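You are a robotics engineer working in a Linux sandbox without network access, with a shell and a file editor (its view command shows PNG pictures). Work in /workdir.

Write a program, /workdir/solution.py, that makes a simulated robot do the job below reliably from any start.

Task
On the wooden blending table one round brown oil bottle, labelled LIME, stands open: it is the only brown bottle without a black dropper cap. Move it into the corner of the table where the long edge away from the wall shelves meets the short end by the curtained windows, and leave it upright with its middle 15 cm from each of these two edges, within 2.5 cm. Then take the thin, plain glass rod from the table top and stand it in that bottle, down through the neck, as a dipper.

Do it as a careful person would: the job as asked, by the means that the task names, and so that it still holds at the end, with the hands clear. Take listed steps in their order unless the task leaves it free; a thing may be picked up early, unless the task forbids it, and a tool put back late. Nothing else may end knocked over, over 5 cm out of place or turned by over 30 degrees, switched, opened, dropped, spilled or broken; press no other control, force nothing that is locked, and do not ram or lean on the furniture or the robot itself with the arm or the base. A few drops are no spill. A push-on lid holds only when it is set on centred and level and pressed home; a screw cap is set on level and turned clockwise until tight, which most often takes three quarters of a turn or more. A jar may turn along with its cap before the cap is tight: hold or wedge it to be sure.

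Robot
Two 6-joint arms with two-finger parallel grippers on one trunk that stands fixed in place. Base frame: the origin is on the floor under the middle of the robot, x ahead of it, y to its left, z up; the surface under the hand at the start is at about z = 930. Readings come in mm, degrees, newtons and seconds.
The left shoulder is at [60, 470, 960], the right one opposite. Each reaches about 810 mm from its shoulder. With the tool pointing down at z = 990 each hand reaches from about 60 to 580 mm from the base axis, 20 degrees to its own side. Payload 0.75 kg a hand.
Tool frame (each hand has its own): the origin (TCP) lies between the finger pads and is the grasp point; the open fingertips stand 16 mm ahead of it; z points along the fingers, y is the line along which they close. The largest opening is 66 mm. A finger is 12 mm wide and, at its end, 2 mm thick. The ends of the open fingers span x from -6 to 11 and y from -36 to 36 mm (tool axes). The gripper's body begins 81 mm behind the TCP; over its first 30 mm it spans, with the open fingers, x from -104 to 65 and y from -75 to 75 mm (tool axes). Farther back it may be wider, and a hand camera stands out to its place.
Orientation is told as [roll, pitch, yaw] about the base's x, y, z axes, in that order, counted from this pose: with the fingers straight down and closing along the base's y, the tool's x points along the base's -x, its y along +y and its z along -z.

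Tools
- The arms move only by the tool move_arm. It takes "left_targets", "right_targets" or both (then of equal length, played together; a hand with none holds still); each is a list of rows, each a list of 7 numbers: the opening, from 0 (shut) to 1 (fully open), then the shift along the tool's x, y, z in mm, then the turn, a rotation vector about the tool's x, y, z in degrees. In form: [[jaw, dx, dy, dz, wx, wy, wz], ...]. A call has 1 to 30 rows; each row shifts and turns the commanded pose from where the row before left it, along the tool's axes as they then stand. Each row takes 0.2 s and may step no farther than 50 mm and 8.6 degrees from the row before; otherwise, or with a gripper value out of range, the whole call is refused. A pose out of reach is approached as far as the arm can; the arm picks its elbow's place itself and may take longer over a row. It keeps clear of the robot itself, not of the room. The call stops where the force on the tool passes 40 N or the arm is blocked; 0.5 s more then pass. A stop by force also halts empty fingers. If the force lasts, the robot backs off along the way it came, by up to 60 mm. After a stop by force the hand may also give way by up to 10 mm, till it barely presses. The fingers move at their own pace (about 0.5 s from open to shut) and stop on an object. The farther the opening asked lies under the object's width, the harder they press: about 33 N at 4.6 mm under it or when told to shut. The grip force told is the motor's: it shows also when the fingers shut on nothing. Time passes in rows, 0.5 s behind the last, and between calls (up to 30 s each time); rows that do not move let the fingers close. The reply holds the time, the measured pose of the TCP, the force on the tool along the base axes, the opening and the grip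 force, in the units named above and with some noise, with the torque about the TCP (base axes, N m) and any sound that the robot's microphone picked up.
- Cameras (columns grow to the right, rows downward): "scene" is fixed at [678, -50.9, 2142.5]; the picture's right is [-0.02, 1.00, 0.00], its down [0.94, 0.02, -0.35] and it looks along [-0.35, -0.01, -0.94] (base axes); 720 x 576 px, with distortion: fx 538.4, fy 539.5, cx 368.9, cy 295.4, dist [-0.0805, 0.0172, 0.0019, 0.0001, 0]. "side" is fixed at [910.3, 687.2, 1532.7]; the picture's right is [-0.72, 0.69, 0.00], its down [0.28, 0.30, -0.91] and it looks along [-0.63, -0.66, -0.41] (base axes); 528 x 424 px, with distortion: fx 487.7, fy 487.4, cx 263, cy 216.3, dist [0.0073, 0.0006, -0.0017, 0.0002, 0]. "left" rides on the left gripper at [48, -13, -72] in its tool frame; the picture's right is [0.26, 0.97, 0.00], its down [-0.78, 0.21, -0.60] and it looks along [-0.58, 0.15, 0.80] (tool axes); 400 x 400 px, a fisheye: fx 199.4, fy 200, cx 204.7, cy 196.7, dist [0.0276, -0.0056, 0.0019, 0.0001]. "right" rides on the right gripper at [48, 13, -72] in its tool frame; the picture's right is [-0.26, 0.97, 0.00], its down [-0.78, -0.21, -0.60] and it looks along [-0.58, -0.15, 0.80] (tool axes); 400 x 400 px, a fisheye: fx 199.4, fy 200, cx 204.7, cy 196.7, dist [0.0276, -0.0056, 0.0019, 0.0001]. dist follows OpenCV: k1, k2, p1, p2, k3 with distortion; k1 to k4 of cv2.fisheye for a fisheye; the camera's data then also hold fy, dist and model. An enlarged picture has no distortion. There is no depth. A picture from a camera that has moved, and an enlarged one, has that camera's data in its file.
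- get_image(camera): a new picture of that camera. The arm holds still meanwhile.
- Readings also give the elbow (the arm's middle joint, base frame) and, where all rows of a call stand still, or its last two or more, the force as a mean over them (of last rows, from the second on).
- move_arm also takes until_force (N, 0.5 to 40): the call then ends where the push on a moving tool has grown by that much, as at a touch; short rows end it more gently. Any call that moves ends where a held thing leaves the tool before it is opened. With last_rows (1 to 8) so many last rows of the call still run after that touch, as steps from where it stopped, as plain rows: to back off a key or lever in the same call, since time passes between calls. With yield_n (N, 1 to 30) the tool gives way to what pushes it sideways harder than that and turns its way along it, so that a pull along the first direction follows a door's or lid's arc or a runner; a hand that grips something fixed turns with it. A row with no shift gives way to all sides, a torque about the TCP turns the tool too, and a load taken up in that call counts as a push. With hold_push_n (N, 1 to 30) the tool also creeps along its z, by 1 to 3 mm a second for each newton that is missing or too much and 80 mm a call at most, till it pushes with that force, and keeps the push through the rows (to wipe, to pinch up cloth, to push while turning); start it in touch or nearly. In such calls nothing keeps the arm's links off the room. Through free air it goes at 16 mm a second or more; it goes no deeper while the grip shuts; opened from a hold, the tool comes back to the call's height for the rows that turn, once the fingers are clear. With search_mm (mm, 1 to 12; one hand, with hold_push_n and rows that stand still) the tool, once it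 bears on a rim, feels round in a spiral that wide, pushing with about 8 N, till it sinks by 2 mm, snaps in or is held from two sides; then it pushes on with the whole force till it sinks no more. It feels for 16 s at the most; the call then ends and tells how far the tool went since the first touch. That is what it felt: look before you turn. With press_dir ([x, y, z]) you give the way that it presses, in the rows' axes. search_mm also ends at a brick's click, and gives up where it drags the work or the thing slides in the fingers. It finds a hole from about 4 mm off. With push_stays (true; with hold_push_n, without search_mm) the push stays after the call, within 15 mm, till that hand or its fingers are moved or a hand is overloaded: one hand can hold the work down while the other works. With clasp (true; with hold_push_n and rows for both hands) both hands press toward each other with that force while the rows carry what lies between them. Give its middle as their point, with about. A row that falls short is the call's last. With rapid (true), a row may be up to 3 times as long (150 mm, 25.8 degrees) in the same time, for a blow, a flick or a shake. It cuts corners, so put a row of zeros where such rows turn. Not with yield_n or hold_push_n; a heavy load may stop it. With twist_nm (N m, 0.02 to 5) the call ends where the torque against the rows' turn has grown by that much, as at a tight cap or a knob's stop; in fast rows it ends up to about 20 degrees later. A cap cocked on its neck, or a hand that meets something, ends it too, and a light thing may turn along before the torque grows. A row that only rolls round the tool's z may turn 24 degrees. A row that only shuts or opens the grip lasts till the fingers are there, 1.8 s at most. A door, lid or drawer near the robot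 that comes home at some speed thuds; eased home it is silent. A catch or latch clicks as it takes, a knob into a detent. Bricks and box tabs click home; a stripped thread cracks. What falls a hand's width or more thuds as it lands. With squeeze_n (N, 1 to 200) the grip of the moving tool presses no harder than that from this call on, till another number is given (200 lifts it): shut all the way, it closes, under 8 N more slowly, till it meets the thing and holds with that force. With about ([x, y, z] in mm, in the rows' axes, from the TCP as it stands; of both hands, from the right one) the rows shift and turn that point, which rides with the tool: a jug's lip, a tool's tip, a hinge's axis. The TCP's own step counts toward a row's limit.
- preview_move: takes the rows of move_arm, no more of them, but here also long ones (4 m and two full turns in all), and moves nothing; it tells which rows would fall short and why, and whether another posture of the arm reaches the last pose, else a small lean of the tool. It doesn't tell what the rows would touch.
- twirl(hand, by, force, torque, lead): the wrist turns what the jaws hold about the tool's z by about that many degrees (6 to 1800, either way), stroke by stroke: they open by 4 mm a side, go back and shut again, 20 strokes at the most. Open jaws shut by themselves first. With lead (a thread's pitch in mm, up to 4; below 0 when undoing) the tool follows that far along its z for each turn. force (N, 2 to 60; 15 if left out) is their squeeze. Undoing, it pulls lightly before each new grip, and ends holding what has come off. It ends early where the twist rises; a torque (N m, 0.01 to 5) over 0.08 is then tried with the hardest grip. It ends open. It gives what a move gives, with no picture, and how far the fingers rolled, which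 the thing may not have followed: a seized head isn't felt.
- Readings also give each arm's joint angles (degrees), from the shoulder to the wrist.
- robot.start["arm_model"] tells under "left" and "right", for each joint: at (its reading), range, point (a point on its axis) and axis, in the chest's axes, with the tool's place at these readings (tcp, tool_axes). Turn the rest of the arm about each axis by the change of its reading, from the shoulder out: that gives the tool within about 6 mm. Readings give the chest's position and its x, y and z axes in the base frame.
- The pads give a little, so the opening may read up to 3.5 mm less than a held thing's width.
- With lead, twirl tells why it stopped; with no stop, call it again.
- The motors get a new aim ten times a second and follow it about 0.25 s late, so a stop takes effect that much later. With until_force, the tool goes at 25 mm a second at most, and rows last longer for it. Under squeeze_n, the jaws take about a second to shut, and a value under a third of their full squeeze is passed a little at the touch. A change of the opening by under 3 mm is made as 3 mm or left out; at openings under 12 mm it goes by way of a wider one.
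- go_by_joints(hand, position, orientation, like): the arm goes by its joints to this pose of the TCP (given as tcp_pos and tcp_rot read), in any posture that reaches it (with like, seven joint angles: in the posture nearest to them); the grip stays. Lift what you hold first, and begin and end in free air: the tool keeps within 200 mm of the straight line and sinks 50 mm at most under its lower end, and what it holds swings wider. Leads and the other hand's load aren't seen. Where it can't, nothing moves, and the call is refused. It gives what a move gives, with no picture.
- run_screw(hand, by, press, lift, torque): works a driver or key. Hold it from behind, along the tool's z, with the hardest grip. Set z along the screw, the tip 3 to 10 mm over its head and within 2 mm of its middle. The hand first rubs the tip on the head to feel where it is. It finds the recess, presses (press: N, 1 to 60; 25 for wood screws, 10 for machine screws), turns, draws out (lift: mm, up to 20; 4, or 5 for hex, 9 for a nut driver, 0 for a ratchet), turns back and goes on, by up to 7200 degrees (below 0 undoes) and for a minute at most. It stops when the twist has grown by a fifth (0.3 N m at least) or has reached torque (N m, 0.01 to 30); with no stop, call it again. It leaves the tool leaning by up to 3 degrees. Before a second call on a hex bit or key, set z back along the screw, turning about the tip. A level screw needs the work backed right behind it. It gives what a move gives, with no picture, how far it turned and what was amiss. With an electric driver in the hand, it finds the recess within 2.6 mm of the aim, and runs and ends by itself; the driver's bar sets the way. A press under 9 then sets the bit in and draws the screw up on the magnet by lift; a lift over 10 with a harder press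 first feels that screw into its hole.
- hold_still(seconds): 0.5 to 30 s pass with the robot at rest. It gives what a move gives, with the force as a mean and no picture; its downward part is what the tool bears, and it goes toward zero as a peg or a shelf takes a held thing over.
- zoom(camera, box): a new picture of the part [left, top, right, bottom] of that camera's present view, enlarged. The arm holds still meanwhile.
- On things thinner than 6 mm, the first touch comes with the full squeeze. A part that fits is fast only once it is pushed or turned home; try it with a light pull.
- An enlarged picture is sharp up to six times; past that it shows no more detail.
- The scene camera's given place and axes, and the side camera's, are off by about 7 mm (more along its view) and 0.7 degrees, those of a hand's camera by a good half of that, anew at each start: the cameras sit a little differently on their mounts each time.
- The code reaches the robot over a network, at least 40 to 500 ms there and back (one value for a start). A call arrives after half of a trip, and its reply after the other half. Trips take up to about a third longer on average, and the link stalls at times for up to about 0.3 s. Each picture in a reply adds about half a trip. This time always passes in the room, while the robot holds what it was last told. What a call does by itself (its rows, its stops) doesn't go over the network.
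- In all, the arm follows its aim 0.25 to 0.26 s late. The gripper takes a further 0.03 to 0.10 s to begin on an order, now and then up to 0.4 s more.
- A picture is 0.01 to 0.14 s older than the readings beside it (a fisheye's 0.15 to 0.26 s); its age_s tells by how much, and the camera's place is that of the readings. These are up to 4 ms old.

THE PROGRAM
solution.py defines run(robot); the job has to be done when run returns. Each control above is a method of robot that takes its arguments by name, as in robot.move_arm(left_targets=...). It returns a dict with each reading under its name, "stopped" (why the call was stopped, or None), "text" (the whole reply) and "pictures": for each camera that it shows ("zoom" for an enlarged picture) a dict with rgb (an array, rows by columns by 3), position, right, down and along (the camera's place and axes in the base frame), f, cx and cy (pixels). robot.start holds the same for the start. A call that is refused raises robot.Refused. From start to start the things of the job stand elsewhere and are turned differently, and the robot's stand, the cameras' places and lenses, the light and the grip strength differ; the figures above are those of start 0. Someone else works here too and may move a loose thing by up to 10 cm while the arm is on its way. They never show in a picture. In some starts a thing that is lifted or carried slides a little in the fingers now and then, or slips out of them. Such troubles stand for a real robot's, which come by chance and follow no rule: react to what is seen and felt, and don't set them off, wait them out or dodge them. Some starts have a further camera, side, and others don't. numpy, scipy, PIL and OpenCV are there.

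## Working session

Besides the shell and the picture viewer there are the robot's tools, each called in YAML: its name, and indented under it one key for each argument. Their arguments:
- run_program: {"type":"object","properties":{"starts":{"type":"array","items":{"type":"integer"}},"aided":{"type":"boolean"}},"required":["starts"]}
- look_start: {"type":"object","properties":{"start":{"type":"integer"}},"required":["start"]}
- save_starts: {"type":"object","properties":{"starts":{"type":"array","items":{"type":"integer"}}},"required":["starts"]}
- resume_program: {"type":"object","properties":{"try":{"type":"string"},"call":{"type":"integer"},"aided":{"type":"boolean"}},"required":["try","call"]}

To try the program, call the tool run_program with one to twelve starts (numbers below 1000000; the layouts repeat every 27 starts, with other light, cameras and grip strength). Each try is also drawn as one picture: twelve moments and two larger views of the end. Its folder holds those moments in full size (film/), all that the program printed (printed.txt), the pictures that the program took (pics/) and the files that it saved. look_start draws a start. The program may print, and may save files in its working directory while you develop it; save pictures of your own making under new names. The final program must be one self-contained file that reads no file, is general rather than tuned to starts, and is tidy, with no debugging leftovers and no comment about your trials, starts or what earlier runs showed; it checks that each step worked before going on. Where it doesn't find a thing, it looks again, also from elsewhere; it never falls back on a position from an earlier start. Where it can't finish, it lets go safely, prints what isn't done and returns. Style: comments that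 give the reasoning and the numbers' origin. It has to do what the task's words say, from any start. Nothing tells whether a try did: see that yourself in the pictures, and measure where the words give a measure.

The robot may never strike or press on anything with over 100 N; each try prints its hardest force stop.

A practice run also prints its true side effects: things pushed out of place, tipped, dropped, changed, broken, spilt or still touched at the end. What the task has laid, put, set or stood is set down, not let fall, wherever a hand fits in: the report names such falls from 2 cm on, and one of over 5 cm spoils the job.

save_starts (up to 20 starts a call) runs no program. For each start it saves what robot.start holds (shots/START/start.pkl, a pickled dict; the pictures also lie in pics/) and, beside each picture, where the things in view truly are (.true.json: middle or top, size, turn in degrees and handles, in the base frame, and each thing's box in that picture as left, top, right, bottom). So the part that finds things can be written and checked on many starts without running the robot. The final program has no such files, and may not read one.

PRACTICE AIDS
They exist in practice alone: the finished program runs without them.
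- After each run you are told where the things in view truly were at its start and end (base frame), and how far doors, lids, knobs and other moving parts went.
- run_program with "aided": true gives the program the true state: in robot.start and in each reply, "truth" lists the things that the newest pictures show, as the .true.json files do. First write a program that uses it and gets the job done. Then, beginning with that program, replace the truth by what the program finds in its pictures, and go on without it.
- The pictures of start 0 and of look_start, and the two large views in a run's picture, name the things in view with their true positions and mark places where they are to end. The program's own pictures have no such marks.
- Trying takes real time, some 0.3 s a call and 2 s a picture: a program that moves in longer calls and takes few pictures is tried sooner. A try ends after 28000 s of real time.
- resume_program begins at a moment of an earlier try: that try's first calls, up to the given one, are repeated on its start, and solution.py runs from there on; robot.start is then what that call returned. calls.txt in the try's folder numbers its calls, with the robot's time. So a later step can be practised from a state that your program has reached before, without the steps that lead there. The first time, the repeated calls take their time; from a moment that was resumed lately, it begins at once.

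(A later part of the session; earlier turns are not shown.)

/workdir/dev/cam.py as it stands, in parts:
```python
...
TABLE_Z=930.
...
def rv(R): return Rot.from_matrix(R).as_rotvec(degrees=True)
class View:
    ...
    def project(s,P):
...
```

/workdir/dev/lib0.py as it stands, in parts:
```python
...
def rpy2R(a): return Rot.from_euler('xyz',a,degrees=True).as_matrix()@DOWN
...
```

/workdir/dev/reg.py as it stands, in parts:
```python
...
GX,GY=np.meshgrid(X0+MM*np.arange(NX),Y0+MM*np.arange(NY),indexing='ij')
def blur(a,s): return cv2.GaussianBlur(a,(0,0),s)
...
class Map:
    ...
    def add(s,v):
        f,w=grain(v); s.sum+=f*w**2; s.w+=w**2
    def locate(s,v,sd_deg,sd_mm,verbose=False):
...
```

```bash
cd /workdir; cat runs/005_start4/out.txt; ls runs/005_start4/pics | grep png | tr '\n' ' '; cat > dev/load.py <<'E'
import json,glob,cv2,numpy as np,os
def load(run):
    out=[]
    for f in sorted(glob.glob(f'runs/{run}/pics/*.png')):
        p=json.load(open(f[:-3]+'json')); p['rgb']=cv2.imread(f)[...,::-1].copy(); out.append((os.path.basename(f)[:-4],p))
    return out
def truth(s):
    T={}
    for f in glob.glob(f'shots/{s%27}/pics/*.true.json'):
        for t in json.load(open(f))['things']: T[(t['name'],tuple(t.get('centre',t.get('top'))))]=t
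    caps=[k[1] for k in T if k[0]=='dropper cap']
    rod=[k[1] for k in T if k[0]=='glass rod'][0]
    B=[k[1] for k,t in T.items() if k[0]=='dropper bottle' and t['size'][2]<100 and not any(abs(c[0]-k[1][0])+abs(c[1]-k[1][1])<5 for c in caps)][0]
    return dict(rod=np.array(rod),bottle=np.array(B),corner=np.array([rod[0]-100,rod[1]+450]))
E
cat > dev/t2.py <<'E'
import sys; sys.path.insert(0,'dev')
from reg import *; from load import *
import pickle
ALL={}
for s in (4,9,16,17,26,22,20,8):
    L=load(f'005_start{s}'); sc=[p for n,p in L if n=='000_scene'][0]
    m=Map(); V=[]
    for n,p in L:
        if np.allclose(p['position'],sc['position'],atol=1): v=View(p); m.add(v); V.append(('scene',v))
    print(s,end=': ')
    for n,p in L:
        if np.allclose(p['position'],sc['position'],atol=1): continue
        if n.startswith('000'): continue
        v=View(p); q=m.locate(v,*((4,15) if v.fish else (1,12)))
        print(n[4:],q[0],q[1],np.round(rv(v.rot@v.rot0.T),1),np.round(v.pos-v.pos0).astype(int),end='; ')
        if q[0]>12 and q[0]>0.5*q[1]: m.add(v); V.append((n[4:],v))
    print(); ALL[s]=V
pickle.dump(ALL,open('dev/views.pkl','wb'))
E
python3 dev/t2.py | sed 's/  */ /g'
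```

```text
right (array([ 2.8, -1.6, -4.2]), array([-0.4,  1.5, -0.5])) 4.3 None [4.5, -35.0, 0.0, 109.3, 14.4, 81.0, -29.1]
right (array([ 0.5, -1.7, -6.2]), array([-0.3,  1. , -0.8])) 2.9 None [5.3, 20.0, 0.0, 47.2, 30.3, 105.3, -68.7]
right (array([  2.3,   5.1, -13.4]), array([-1.8,  1.3, -0.1])) 3.4 None [67.8, -3.2, 0.0, 83.7, -24.6, 85.3, 56.4]
right (array([-0.7,  0.3, -5.6]), array([-0.6,  0.1,  0.1])) 2.3 None [43.3, 16.1, 0.0, 55.9, -0.3, 108.5, 43.1]
left (array([-0.4,  1.7, -7.2]), array([1.2, 0.9, 0. ])) 2.4 None [69.0, 13.0, 0.0, 61.7, -21.8, 86.3, 46.6]
000_left.png 000_right.png 000_scene.png 000_side.png 003_zoom.png 004_zoom.png 006_zoom.png 007_zoom.png 009_right.png 012_right.png 014_right.png 017_right.png 021_left.png 4: zoom 202 207 [-0.3 0.1 -0.1] [ 11 -17 -3]; zoom 248 251 [-0.3 0. -0.1] [ 11 -17 -3]; right 168 203 [-0.4 -1.3 1.9] [ 1 -9 -2]; right 159 162 [ 0.9 -2. 2.1] [ 1 -12 -2]; right 240 256 [-1.4 0.1 2.1] [ 2 -10 -4]; right 137 151 [ 0.6 -0. 2.7] [ 2 -12 -2]; left 208 313 [-0.1 -1.1 -0.9] [ -3 -17 -6]; 
9: zoom 59 66 [-0.2 0.2 -0.3] [ 5 -23 3]; zoom 10 13 [ 0.1 0.4 -0.6] [ -1 -20 -5]; right 182 230 [-3.5 -0.8 1.3] [ -7 -20 4]; right 127 151 [-2.1 -1. 1.5] [ 3 -14 5]; right 280 317 [-2.9 -2.8 1.7] [ -7 -12 3]; right 149 181 [-2.6 -1.9 1.9] [ -7 -12 4]; left 263 286 [ 0.7 -0.5 3.2] [ 3 -6 -3]; 
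16: zoom 57 63 [-0.5 -0.2 -0.4] [-25 12 -4]; zoom 0 5 [-0.4 0.1 -0.1] [-10 5 2]; right 174 197 [ 1.4 -1.7 0.8] [-24 11 0]; right 83 118 [ 2.2 -1.8 0.8] [-21 5 5]; right 195 232 [0.5 0.8 1.3] [-23 10 1]; right 153 190 [2.1 0.4 1.4] [-19 7 6]; left 189 233 [ 1.2 -5.7 -0.4] [-11 1 -2]; 
17: zoom 95 97 [ 0.1 -0. -0.2] [-23 6 0]; zoom 20 24 [ 0.1 -0. -0.2] [-12 2 7]; right 188 224 [-3. -1.3 1.1] [-25 0 -3]; right 84 125 [-1.1 -2.2 1.1] [-21 -1 -2]; right 238 309 [-2. -2.2 2.2] [-19 3 -2]; right 135 216 [-1.5 -2.2 2.3] [-22 5 -1]; left 232 301 [-1.1 -1.4 -1.1] [-22 2 10]; 
26: zoom 72 94 [ 0.6 -0.6 0.9] [ 9 10 10]; zoom 220 227 [ 0.6 -0.6 0.9] [9 9 8]; right 196 238 [-1.2 1.1 -0.2] [25 -1 -1]; right 120 140 [-1.6 1.1 0. ] [30 4 0]; right 236 287 [-0.8 -1. -0.4] [19 1 -2]; right 155 176 [-1.8 -0.5 -0.3] [18 5 1]; left 198 253 [ 1.2 -0.5 1.9] [21 4 -3]; 
22: zoom 130 137 [ 0.2 -0.5 0.4] [-3 -7 5]; zoom 64 75 [ 0.5 -0.4 0.3] [-6 -7 0]; right 180 214 [-3.8 0.3 -1.7] [ -2 -10 0]; right 154 171 [-4.6 0.9 -2.2] [-1 -4 -2]; right 243 288 [ 0. -4.2 -1.1] [ 0 -3 2]; right 162 205 [-2.8 -3.4 -2.5] [-3 -2 -2]; left 224 277 [-0.3 -2.5 1.6] [ 0 -13 -3]; 
20: zoom 215 243 [-0.1 0.3 -0.7] [ 4 -10 -1]; zoom 75 118 [-0.1 0.3 -0.7] [ 3 -8 -2]; right 190 242 [-1.3 -0.3 -0.2] [-2 -5 4]; right 118 139 [-0.6 -0.7 -0.5] [ -2 -12 4]; right 269 304 [-1.5 -1.3 0.1] [2 2 1]; right 157 166 [-1.4 -1.2 0.3] [4 2 2]; left 225 281 [-0.2 2.9 -0.1] [ 8 -1 -7]; 
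8: zoom 98 103 [0.1 0.2 0.3] [14 -6 6]; zoom 86 98 [0.1 0.4 0.2] [12 -7 2]; right 150 184 [-0.6 -1.2 -0.4] [ 11 -15 2]; right 107 126 [-0.1 -2.2 -0.4] [ 4 -5 -2]; right 201 243 [ 1.3 -1. 1.4] [ 8 -11 0]; right 146 167 [ 0.6 -2.1 0.7] [ 6 -13 -8]; left 229 288 [-3.4 0.7 3.2] [ -3 -19 3]; 
```

```bash
cd /workdir; cat > dev/t3.py <<'E'
import sys; sys.path.insert(0,'dev')
from reg import *; from load import *
import pickle
L=dict(load('003_start0')); v=View(L['004_zoom'])
# fronto-parallel picture through the bottle's axis
B=np.array([469,-37,930.]); d=B-v.pos; d[2]=0; d/=np.linalg.norm(d); e=np.cross(d,[0,0,1])
from scipy.optimize import minimize
uv,_=v.project(B+[0,0,93]); print(uv, v.rgb.shape)
dark=(v.rgb[...,0].astype(int)-v.rgb[...,2]<35)&(v.rgb[...,0]<70)
ys,xs=np.nonzero(dark[80:,150:400]); 
for y in range(98,215,6):
    x=np.nonzero(dark[y,150:400])[0]
    if len(x): print(y,x.min()+150,x.max()+150,round((x.max()-x.min()+1)*((B+[0,0,85]-v.pos)@v.rot[:,2])/v.f[0],1),end=' | ')
print('mm/px',((B+[0,0,85]-v.pos)@v.rot[:,2])/v.f[0], 'elev',np.degrees(np.arcsin((B+[0,0,85]-v.pos)[2]/np.linalg.norm(B+[0,0,85]-v.pos))))
crop=np.clip((v.rgb[85:205,195:325]/255.)**0.5*255,0,255).astype(np.uint8)
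crop=cv2.resize(crop,None,fx=4,fy=4,interpolation=cv2.INTER_CUBIC)
ALL=pickle.load(open('dev/views.pkl','rb'))
def free(v):
    im=blur(v.rgb.astype(np.float32),0.7)+4; r,g,b=im[...,0],im[...,1],im[...,2]
    wood=(r>75)&(r>1.08*g)&(r>1.4*b)&(g>1.12*b)
    return wood
rows=[]
for s in (4,17,26,16):
    H=[]
    for z in(66,86,112):
        fr=np.zeros((NX,NY),np.float32)
        for n,w in ALL[s]:
            uv,ok=w.project(np.stack([GX,GY,np.full(GX.shape,TABLE_Z+z)],-1))
            fr=np.maximum(fr,cv2.remap(free(w).astype(np.float32),uv.astype(np.float32),None,cv2.INTER_LINEAR)*ok)
        H.append(fr)
    rows.append((np.stack(H,-1)[20:300,50:550]*255).astype(np.uint8))
im=np.vstack([np.hstack(rows[:2]),np.hstack(rows[2:])])[...,::-1]
pad=np.zeros((560,520,3),np.uint8); pad[:480]=crop[...,::-1]
cv2.imwrite('v/a.png',np.hstack([im,pad]))
E
python3 dev/t3.py
```

```text
[255.64730196 111.79698028] (425, 528, 3)
104 240 278 10.9 | 110 229 286 16.3 | 116 224 287 18.0 | 122 223 288 18.5 | 128 223 289 18.8 | 134 224 289 18.5 | 140 224 290 18.8 | 146 225 295 19.9 | 152 225 308 23.6 | 158 215 317 28.9 | 164 209 324 32.6 | 170 204 331 35.9 | 176 199 334 38.2 | 182 194 337 40.4 | 188 190 339 42.1 | 194 188 341 43.2 | 200 187 342 43.8 | 206 186 343 44.4 | 212 185 343 44.6 | mm/px 0.28074856135083914 elev -31.401966935068426
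```

View /workdir/v/a.png

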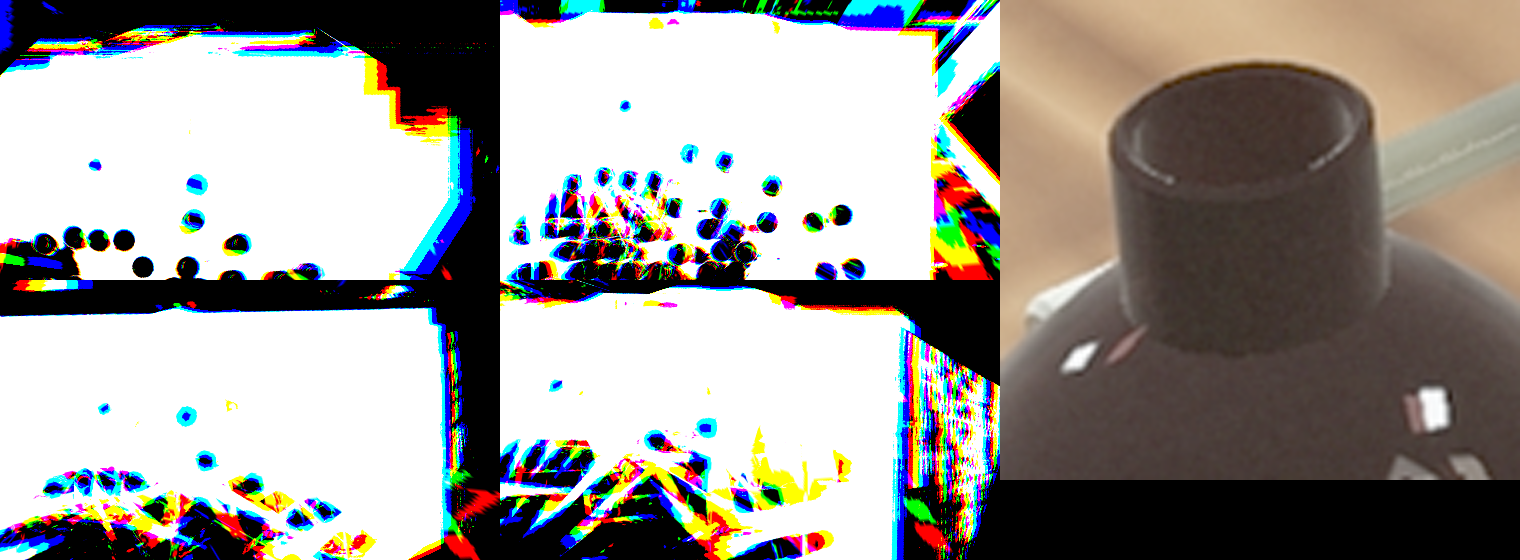

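```bash
cd /workdir; cat > dev/t4.py <<'E'
import sys; sys.path.insert(0,'dev')
from reg import *; from load import *
import pickle
ALL=pickle.load(open('dev/views.pkl','rb'))
def free(v):
    im=blur(v.rgb.astype(np.float32),0.7)+4; r,g,b=im[...,0],im[...,1],im[...,2]
    wood=(r>75)&(r>1.08*g)&(r>1.4*b)&(g>1.12*b)
    return wood
ims=[]
for s,idx in ((26,(3,5,6)),(16,(3,5,9))):
    for i in idx:
        v=ALL[s][i][1]; a=v.rgb.copy(); f=free(v); a[f]=(a[f]*0.5+[0,110,0]).astype(np.uint8); ims.append(cv2.resize(a,(480,420)))
cv2.imwrite('v/a.png',np.vstack([np.hstack(ims[:3]),np.hstack(ims[3:])])[...,::-1])
# profile fit
L=dict(load('003_start0')); v=View(L['004_zoom'])
from scipy.optimize import least_squares
im=blur(v.rgb.astype(np.float32),0.7); m=((im[...,0]-im[...,2])<45).astype(np.uint8)
m=cv2.morphologyEx(m,cv2.MORPH_OPEN,np.ones((35,35),np.uint8))|((im[...,0]<60)).astype(np.uint8)
cs,_=cv2.findContours(m,cv2.RETR_EXTERNAL,cv2.CHAIN_APPROX_NONE); c=max(cs,key=len)[:,0].astype(float); c=c[c[:,1]<420]
rays=np.c_[(c-v.c)/v.f,np.ones(len(c))]@v.rot.T
zs=np.arange(0,93.1,1.); kn=np.array([0,50,56,60,64,68,72,76,79,81,93.])
def res(p):
    r=np.interp(zs,kn,np.r_[p[2],p[2],p[3:10],p[10],p[10]])
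    t=(930+p[11]+zs[None]-v.pos[2])/rays[:,2:3]; P=v.pos[:2]+t[...,None]*rays[:,None,:2]
    return np.r_[(np.linalg.norm(P-p[:2],axis=-1)-r).min(1),0.3*p[11]]
o=least_squares(res,[469,-37,23,23,22,21,19,17,14,10,9.4,0],loss='soft_l1',f_scale=0.3); print(np.round(o.x,1),np.median(abs(o.fun)))
E
python3 dev/t4.py
```

```text
Traceback (most recent call last):
  File "/workdir/dev/t4.py", line 12, in <module>
    v=ALL[s][i][1]; a=v.rgb.copy(); f=free(v); a[f]=(a[f]*0.5+[0,110,0]).astype(np.uint8); ims.append(cv2.resize(a,(480,420)))
      ~~~~~~^^^
IndexError: list index out of range
```

View /workdir/v/a.png

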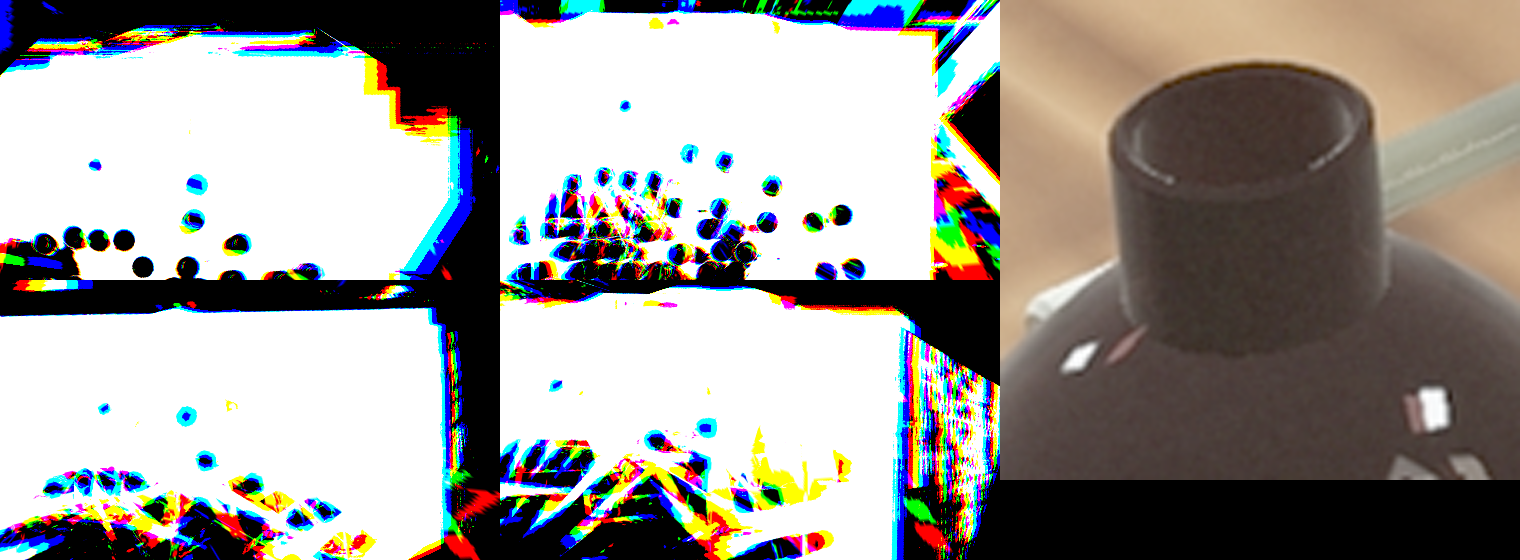

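```bash
cd /workdir; sed -i 's/((26,(3,5,6)),(16,(3,5,9)))/((26,(3,5,6)),(16,(3,4,8)))/' dev/t4.py; python3 dev/t4.py
```

```text
[456.  -58.3  23.1  23.2  22.8  22.7  21.9  20.   16.4  -4.5   9.6 -17.2] 0.14571558432974285
```

View /workdir/v/a.png

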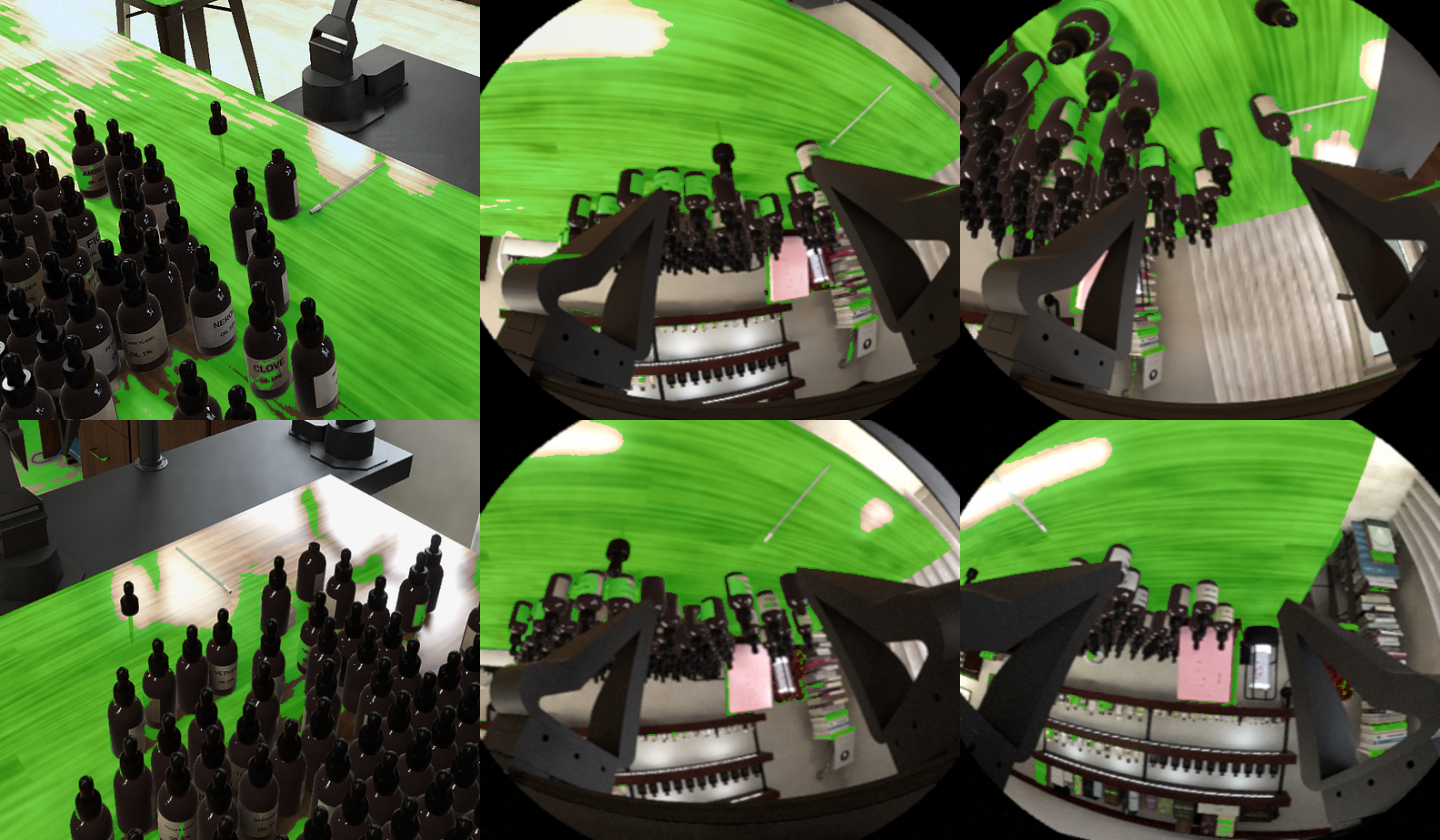

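```bash
cd /workdir; cat > dev/t5.py <<'E'
import sys; sys.path.insert(0,'dev')
from reg import *; from load import *
import pickle
ALL=pickle.load(open('dev/views.pkl','rb'))
def free(v):
    im=blur(v.rgb.astype(np.float32),0.7)+4; r,g,b=im[...,0],im[...,1],im[...,2]
    wood=(r>75)&(r>1.08*g)&(r>1.4*b)&(g>1.12*b)
    return wood
ims=[]
s=26
for n,w in ALL[s]:
    uv,ok=w.project(np.stack([GX,GY,np.full(GX.shape,TABLE_Z+66)],-1))
    a=cv2.remap(w.rgb,uv.astype(np.float32),None,cv2.INTER_LINEAR); a[~ok]=(0,0,120)
    f=cv2.remap(free(w).astype(np.float32),uv.astype(np.float32),None,cv2.INTER_LINEAR)*ok>0.5
    a[f]=(a[f]*0.5+[0,110,0]).astype(np.uint8); ims.append(a[100:320,70:420])
ims+= [ims[0]*0]*2
cv2.imwrite('v/a.png',np.vstack([np.hstack(ims[i:i+4]) for i in(0,4,8)])[...,::-1])
E
python3 dev/t5.py
```

```text
(no output)
```

View /workdir/v/a.png

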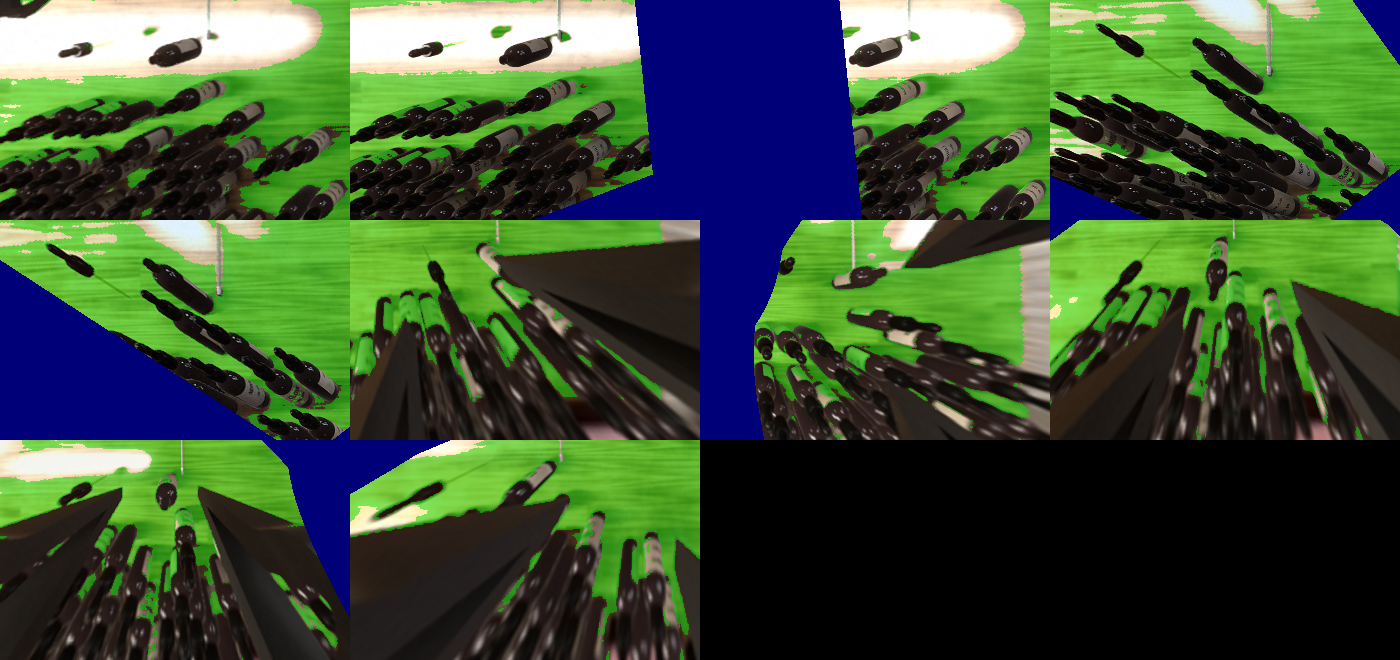

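```bash
cd /workdir; cat > dev/t6.py <<'E'
import sys; sys.path.insert(0,'dev')
from reg import *; from lib0 import rpy2R
import pickle,os
ims=[]
for s in (0,1,2,3,4,5,6,7,8,10,16,17):
    st=pickle.load(open(f'shots/{s}/start.pkl','rb')); v=View(st['pictures']['right'])
    p=np.array(st['right_tcp_pos']); R=rpy2R(st['right_tcp_rot'])
    if s<2: print((v.pos-p)@R, np.round(R.T@v.rot,3), v.f,v.c)
    X,Y=np.meshgrid(np.arange(25,-30,-0.25),np.arange(-55,55,0.25),indexing='ij')
    P=p+np.stack([X,Y,np.full(X.shape,16)],-1)@R.T
    uv,ok=v.project(P); a=cv2.remap(v.rgb,uv.astype(np.float32),None,cv2.INTER_CUBIC)
    a=(255*(a/255.)**0.7).astype(np.uint8)
    for x in(-6,0,11):
        for y in(-33,33): cv2.circle(a,(int((y+55)*4),int((25-x)*4)),2,(0,255,0),-1)
    ims.append(a)
cv2.imwrite('v/a.png',np.vstack([np.hstack(ims[i:i+3]) for i in(0,3,6,9)])[...,::-1])
E
python3 dev/t6.py
```

```text
[ 47.45525428  12.41829959 -72.38863638] [[-0.257 -0.776 -0.577]
 [ 0.967 -0.206 -0.153]
 [-0.    -0.597  0.803]] [199.4 200. ] [204.7 196.7]
[ 47.97566683  13.98375459 -72.1       ] [[-0.256 -0.775 -0.578]
 [ 0.967 -0.205 -0.154]
 [ 0.002 -0.598  0.802]] [199.4 200. ] [204.7 196.7]
```

View /workdir/v/a.png

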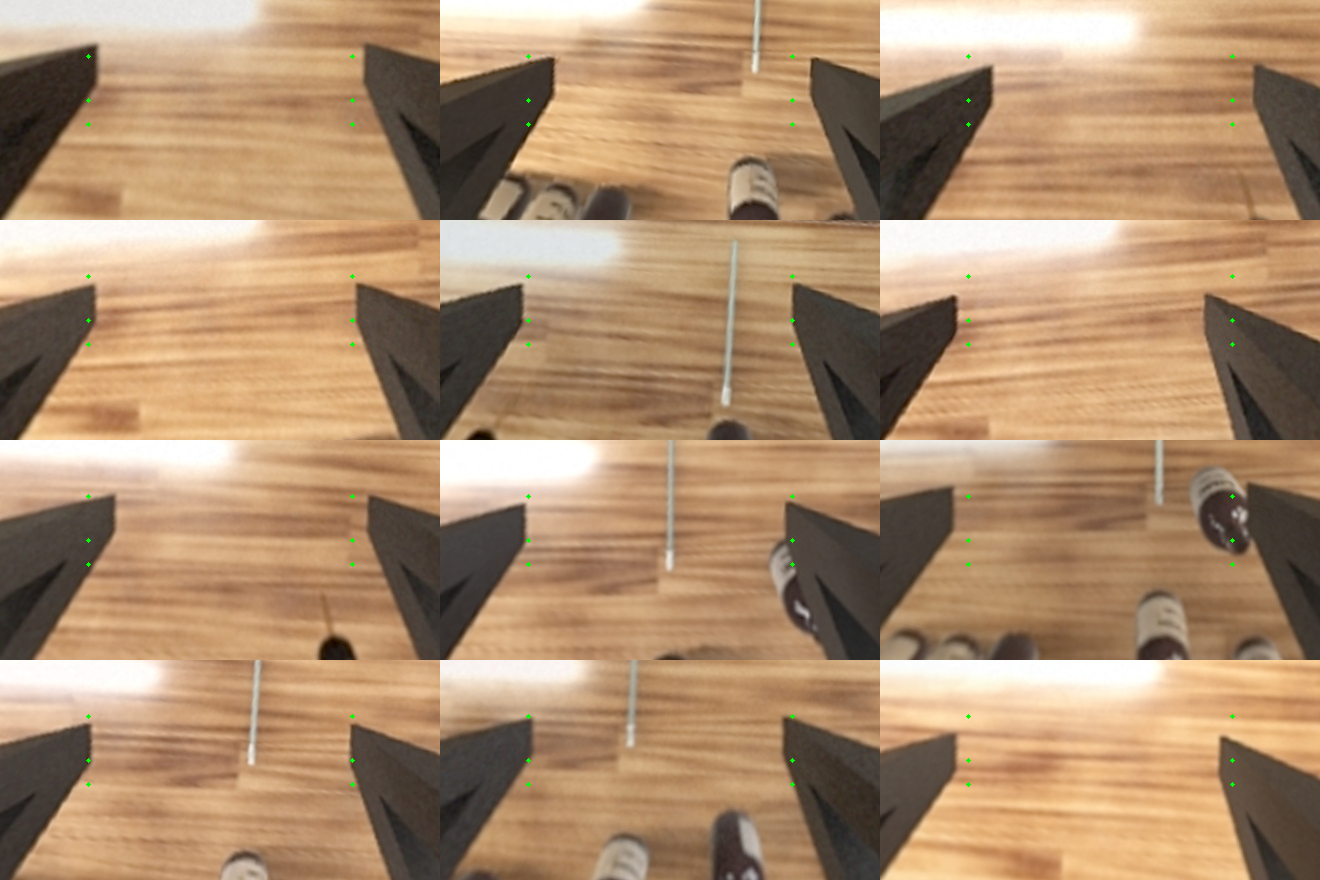

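```bash
cd /workdir; cat > dev/t7.py <<'E'
import sys; sys.path.insert(0,'dev')
from reg import *; from lib0 import rpy2R
import pickle,os
from scipy.optimize import minimize
def free(rgb):
    im=blur(rgb.astype(np.float32),0.6); r,g,b=im[...,0],im[...,1],im[...,2]
    return np.clip((2*r-b-70)/130,0,1)
D=[]
for s in sorted(map(int,os.listdir('shots'))):
    st=pickle.load(open(f'shots/{s}/start.pkl','rb')); v=View(st['pictures']['right'])
    p=np.array(st['right_tcp_pos']); R=rpy2R(st['right_tcp_rot'])
    v.rot=R.T@v.rot; v.pos=np.array([48,13,-72.]); D.append((s,v,free(v.rgb),st['right_width']))
def pts(m):
    xa,xb,x1,ex_,ey=m
    P=[];N=[]
    for sg in(-1,1):
        a=np.array([xa,33*sg,16]); b=np.array([xb,33*sg,16]); c=np.array([x1,33*sg,-4]); a2=a+[0,2*sg,0]; d=np.array([ex_,ey*sg,-4])
        for u,w,n,k in((a,b,[0,-sg,0],8),(b,c,[-1,0,0],10),(a2,d,[1,0,0],10)):
            for t in np.linspace(0.1,0.95,k): P.append(u+(w-u)*t); N.append(n)
    return np.array(P),np.array(N,float)
def sc(v,f,P,N,d,e=0.8):
    o=0
    for sg in(1,-1):
        uv,_=v.project(P+sg*e*N-d[...,None,:]); uv=uv.astype(np.float32).reshape(-1,len(P),2)
        from scipy.ndimage import map_coordinates
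        o=o+sg*map_coordinates(f,[uv[...,1],uv[...,0]],order=1).mean(-1)
    return o
m=np.array([10,0,-4.5,13,42.])
G=np.stack(np.meshgrid(*[np.arange(-14,14.1,2)]*3,indexing='ij'),-1).reshape(-1,3)
ds=[G[sc(v,f,*pts(m),G,2).argmax()] for s,v,f,w in D]
for it in range(4):
    P,N=pts(m); ds=[minimize(lambda d:-sc(v,f,P,N,d)[0],d0,method='Nelder-Mead',options=dict(initial_simplex=d0+np.r_[np.zeros((1,3)),np.eye(3)])).x for (s,v,f,w),d0 in zip(D,ds)]
    q=np.array([sc(v,f,P,N,d)[0] for (s,v,f,w),d in zip(D,ds)]); good=q>0.5
    m=minimize(lambda m:-sum(sc(v,f,*pts(m),d)[0] for (s,v,f,w),d,g in zip(D,ds,good) if g),m,method='Nelder-Mead',options=dict(initial_simplex=m+np.r_[np.zeros((1,5)),np.eye(5)],xatol=0.05,fatol=1e-3)).x
    A=np.array(ds)[good]; print(np.round(m,1),good.sum(),np.round(np.median(q),2),'mean',A.mean(0).round(1),'sd',A.std(0).round(1),'max',abs(A).max(0).round(1))
print(np.round(q,2))
E
python3 dev/t7.py
```

```text
[ 9.1 -0.2 -4.1 13.6 42.3] 40 0.71 mean [ 1.4 -0.5 -0.4] sd [3.2 3.2 3.6] max [7.7 6.1 8.8]
[ 9.1 -0.2 -4.1 13.6 42.2] 40 0.76 mean [ 1.5 -0.5 -0.5] sd [3.2 3.2 3.6] max [7.8 6.  8.6]
[ 9.1 -0.2 -4.  13.6 42.3] 40 0.76 mean [ 1.5 -0.5 -0.5] sd [3.2 3.2 3.6] max [7.8 6.  8.6]
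[ 9.1 -0.2 -4.  13.6 42.3] 40 0.76 mean [ 1.5 -0.5 -0.5] sd [3.2 3.2 3.6] max [7.8 6.  8.6]
[0.79 0.85 0.77 0.75 0.83 0.72 0.79 0.7  0.69 0.81 0.83 0.76 0.76 0.7
 0.79 0.84 0.75 0.63 0.72 0.73 0.8  0.8  0.78 0.74 0.83 0.84 0.65 0.72
 0.79 0.82 0.76 0.83 0.81 0.61 0.74 0.75 0.79 0.76 0.74 0.75]
```

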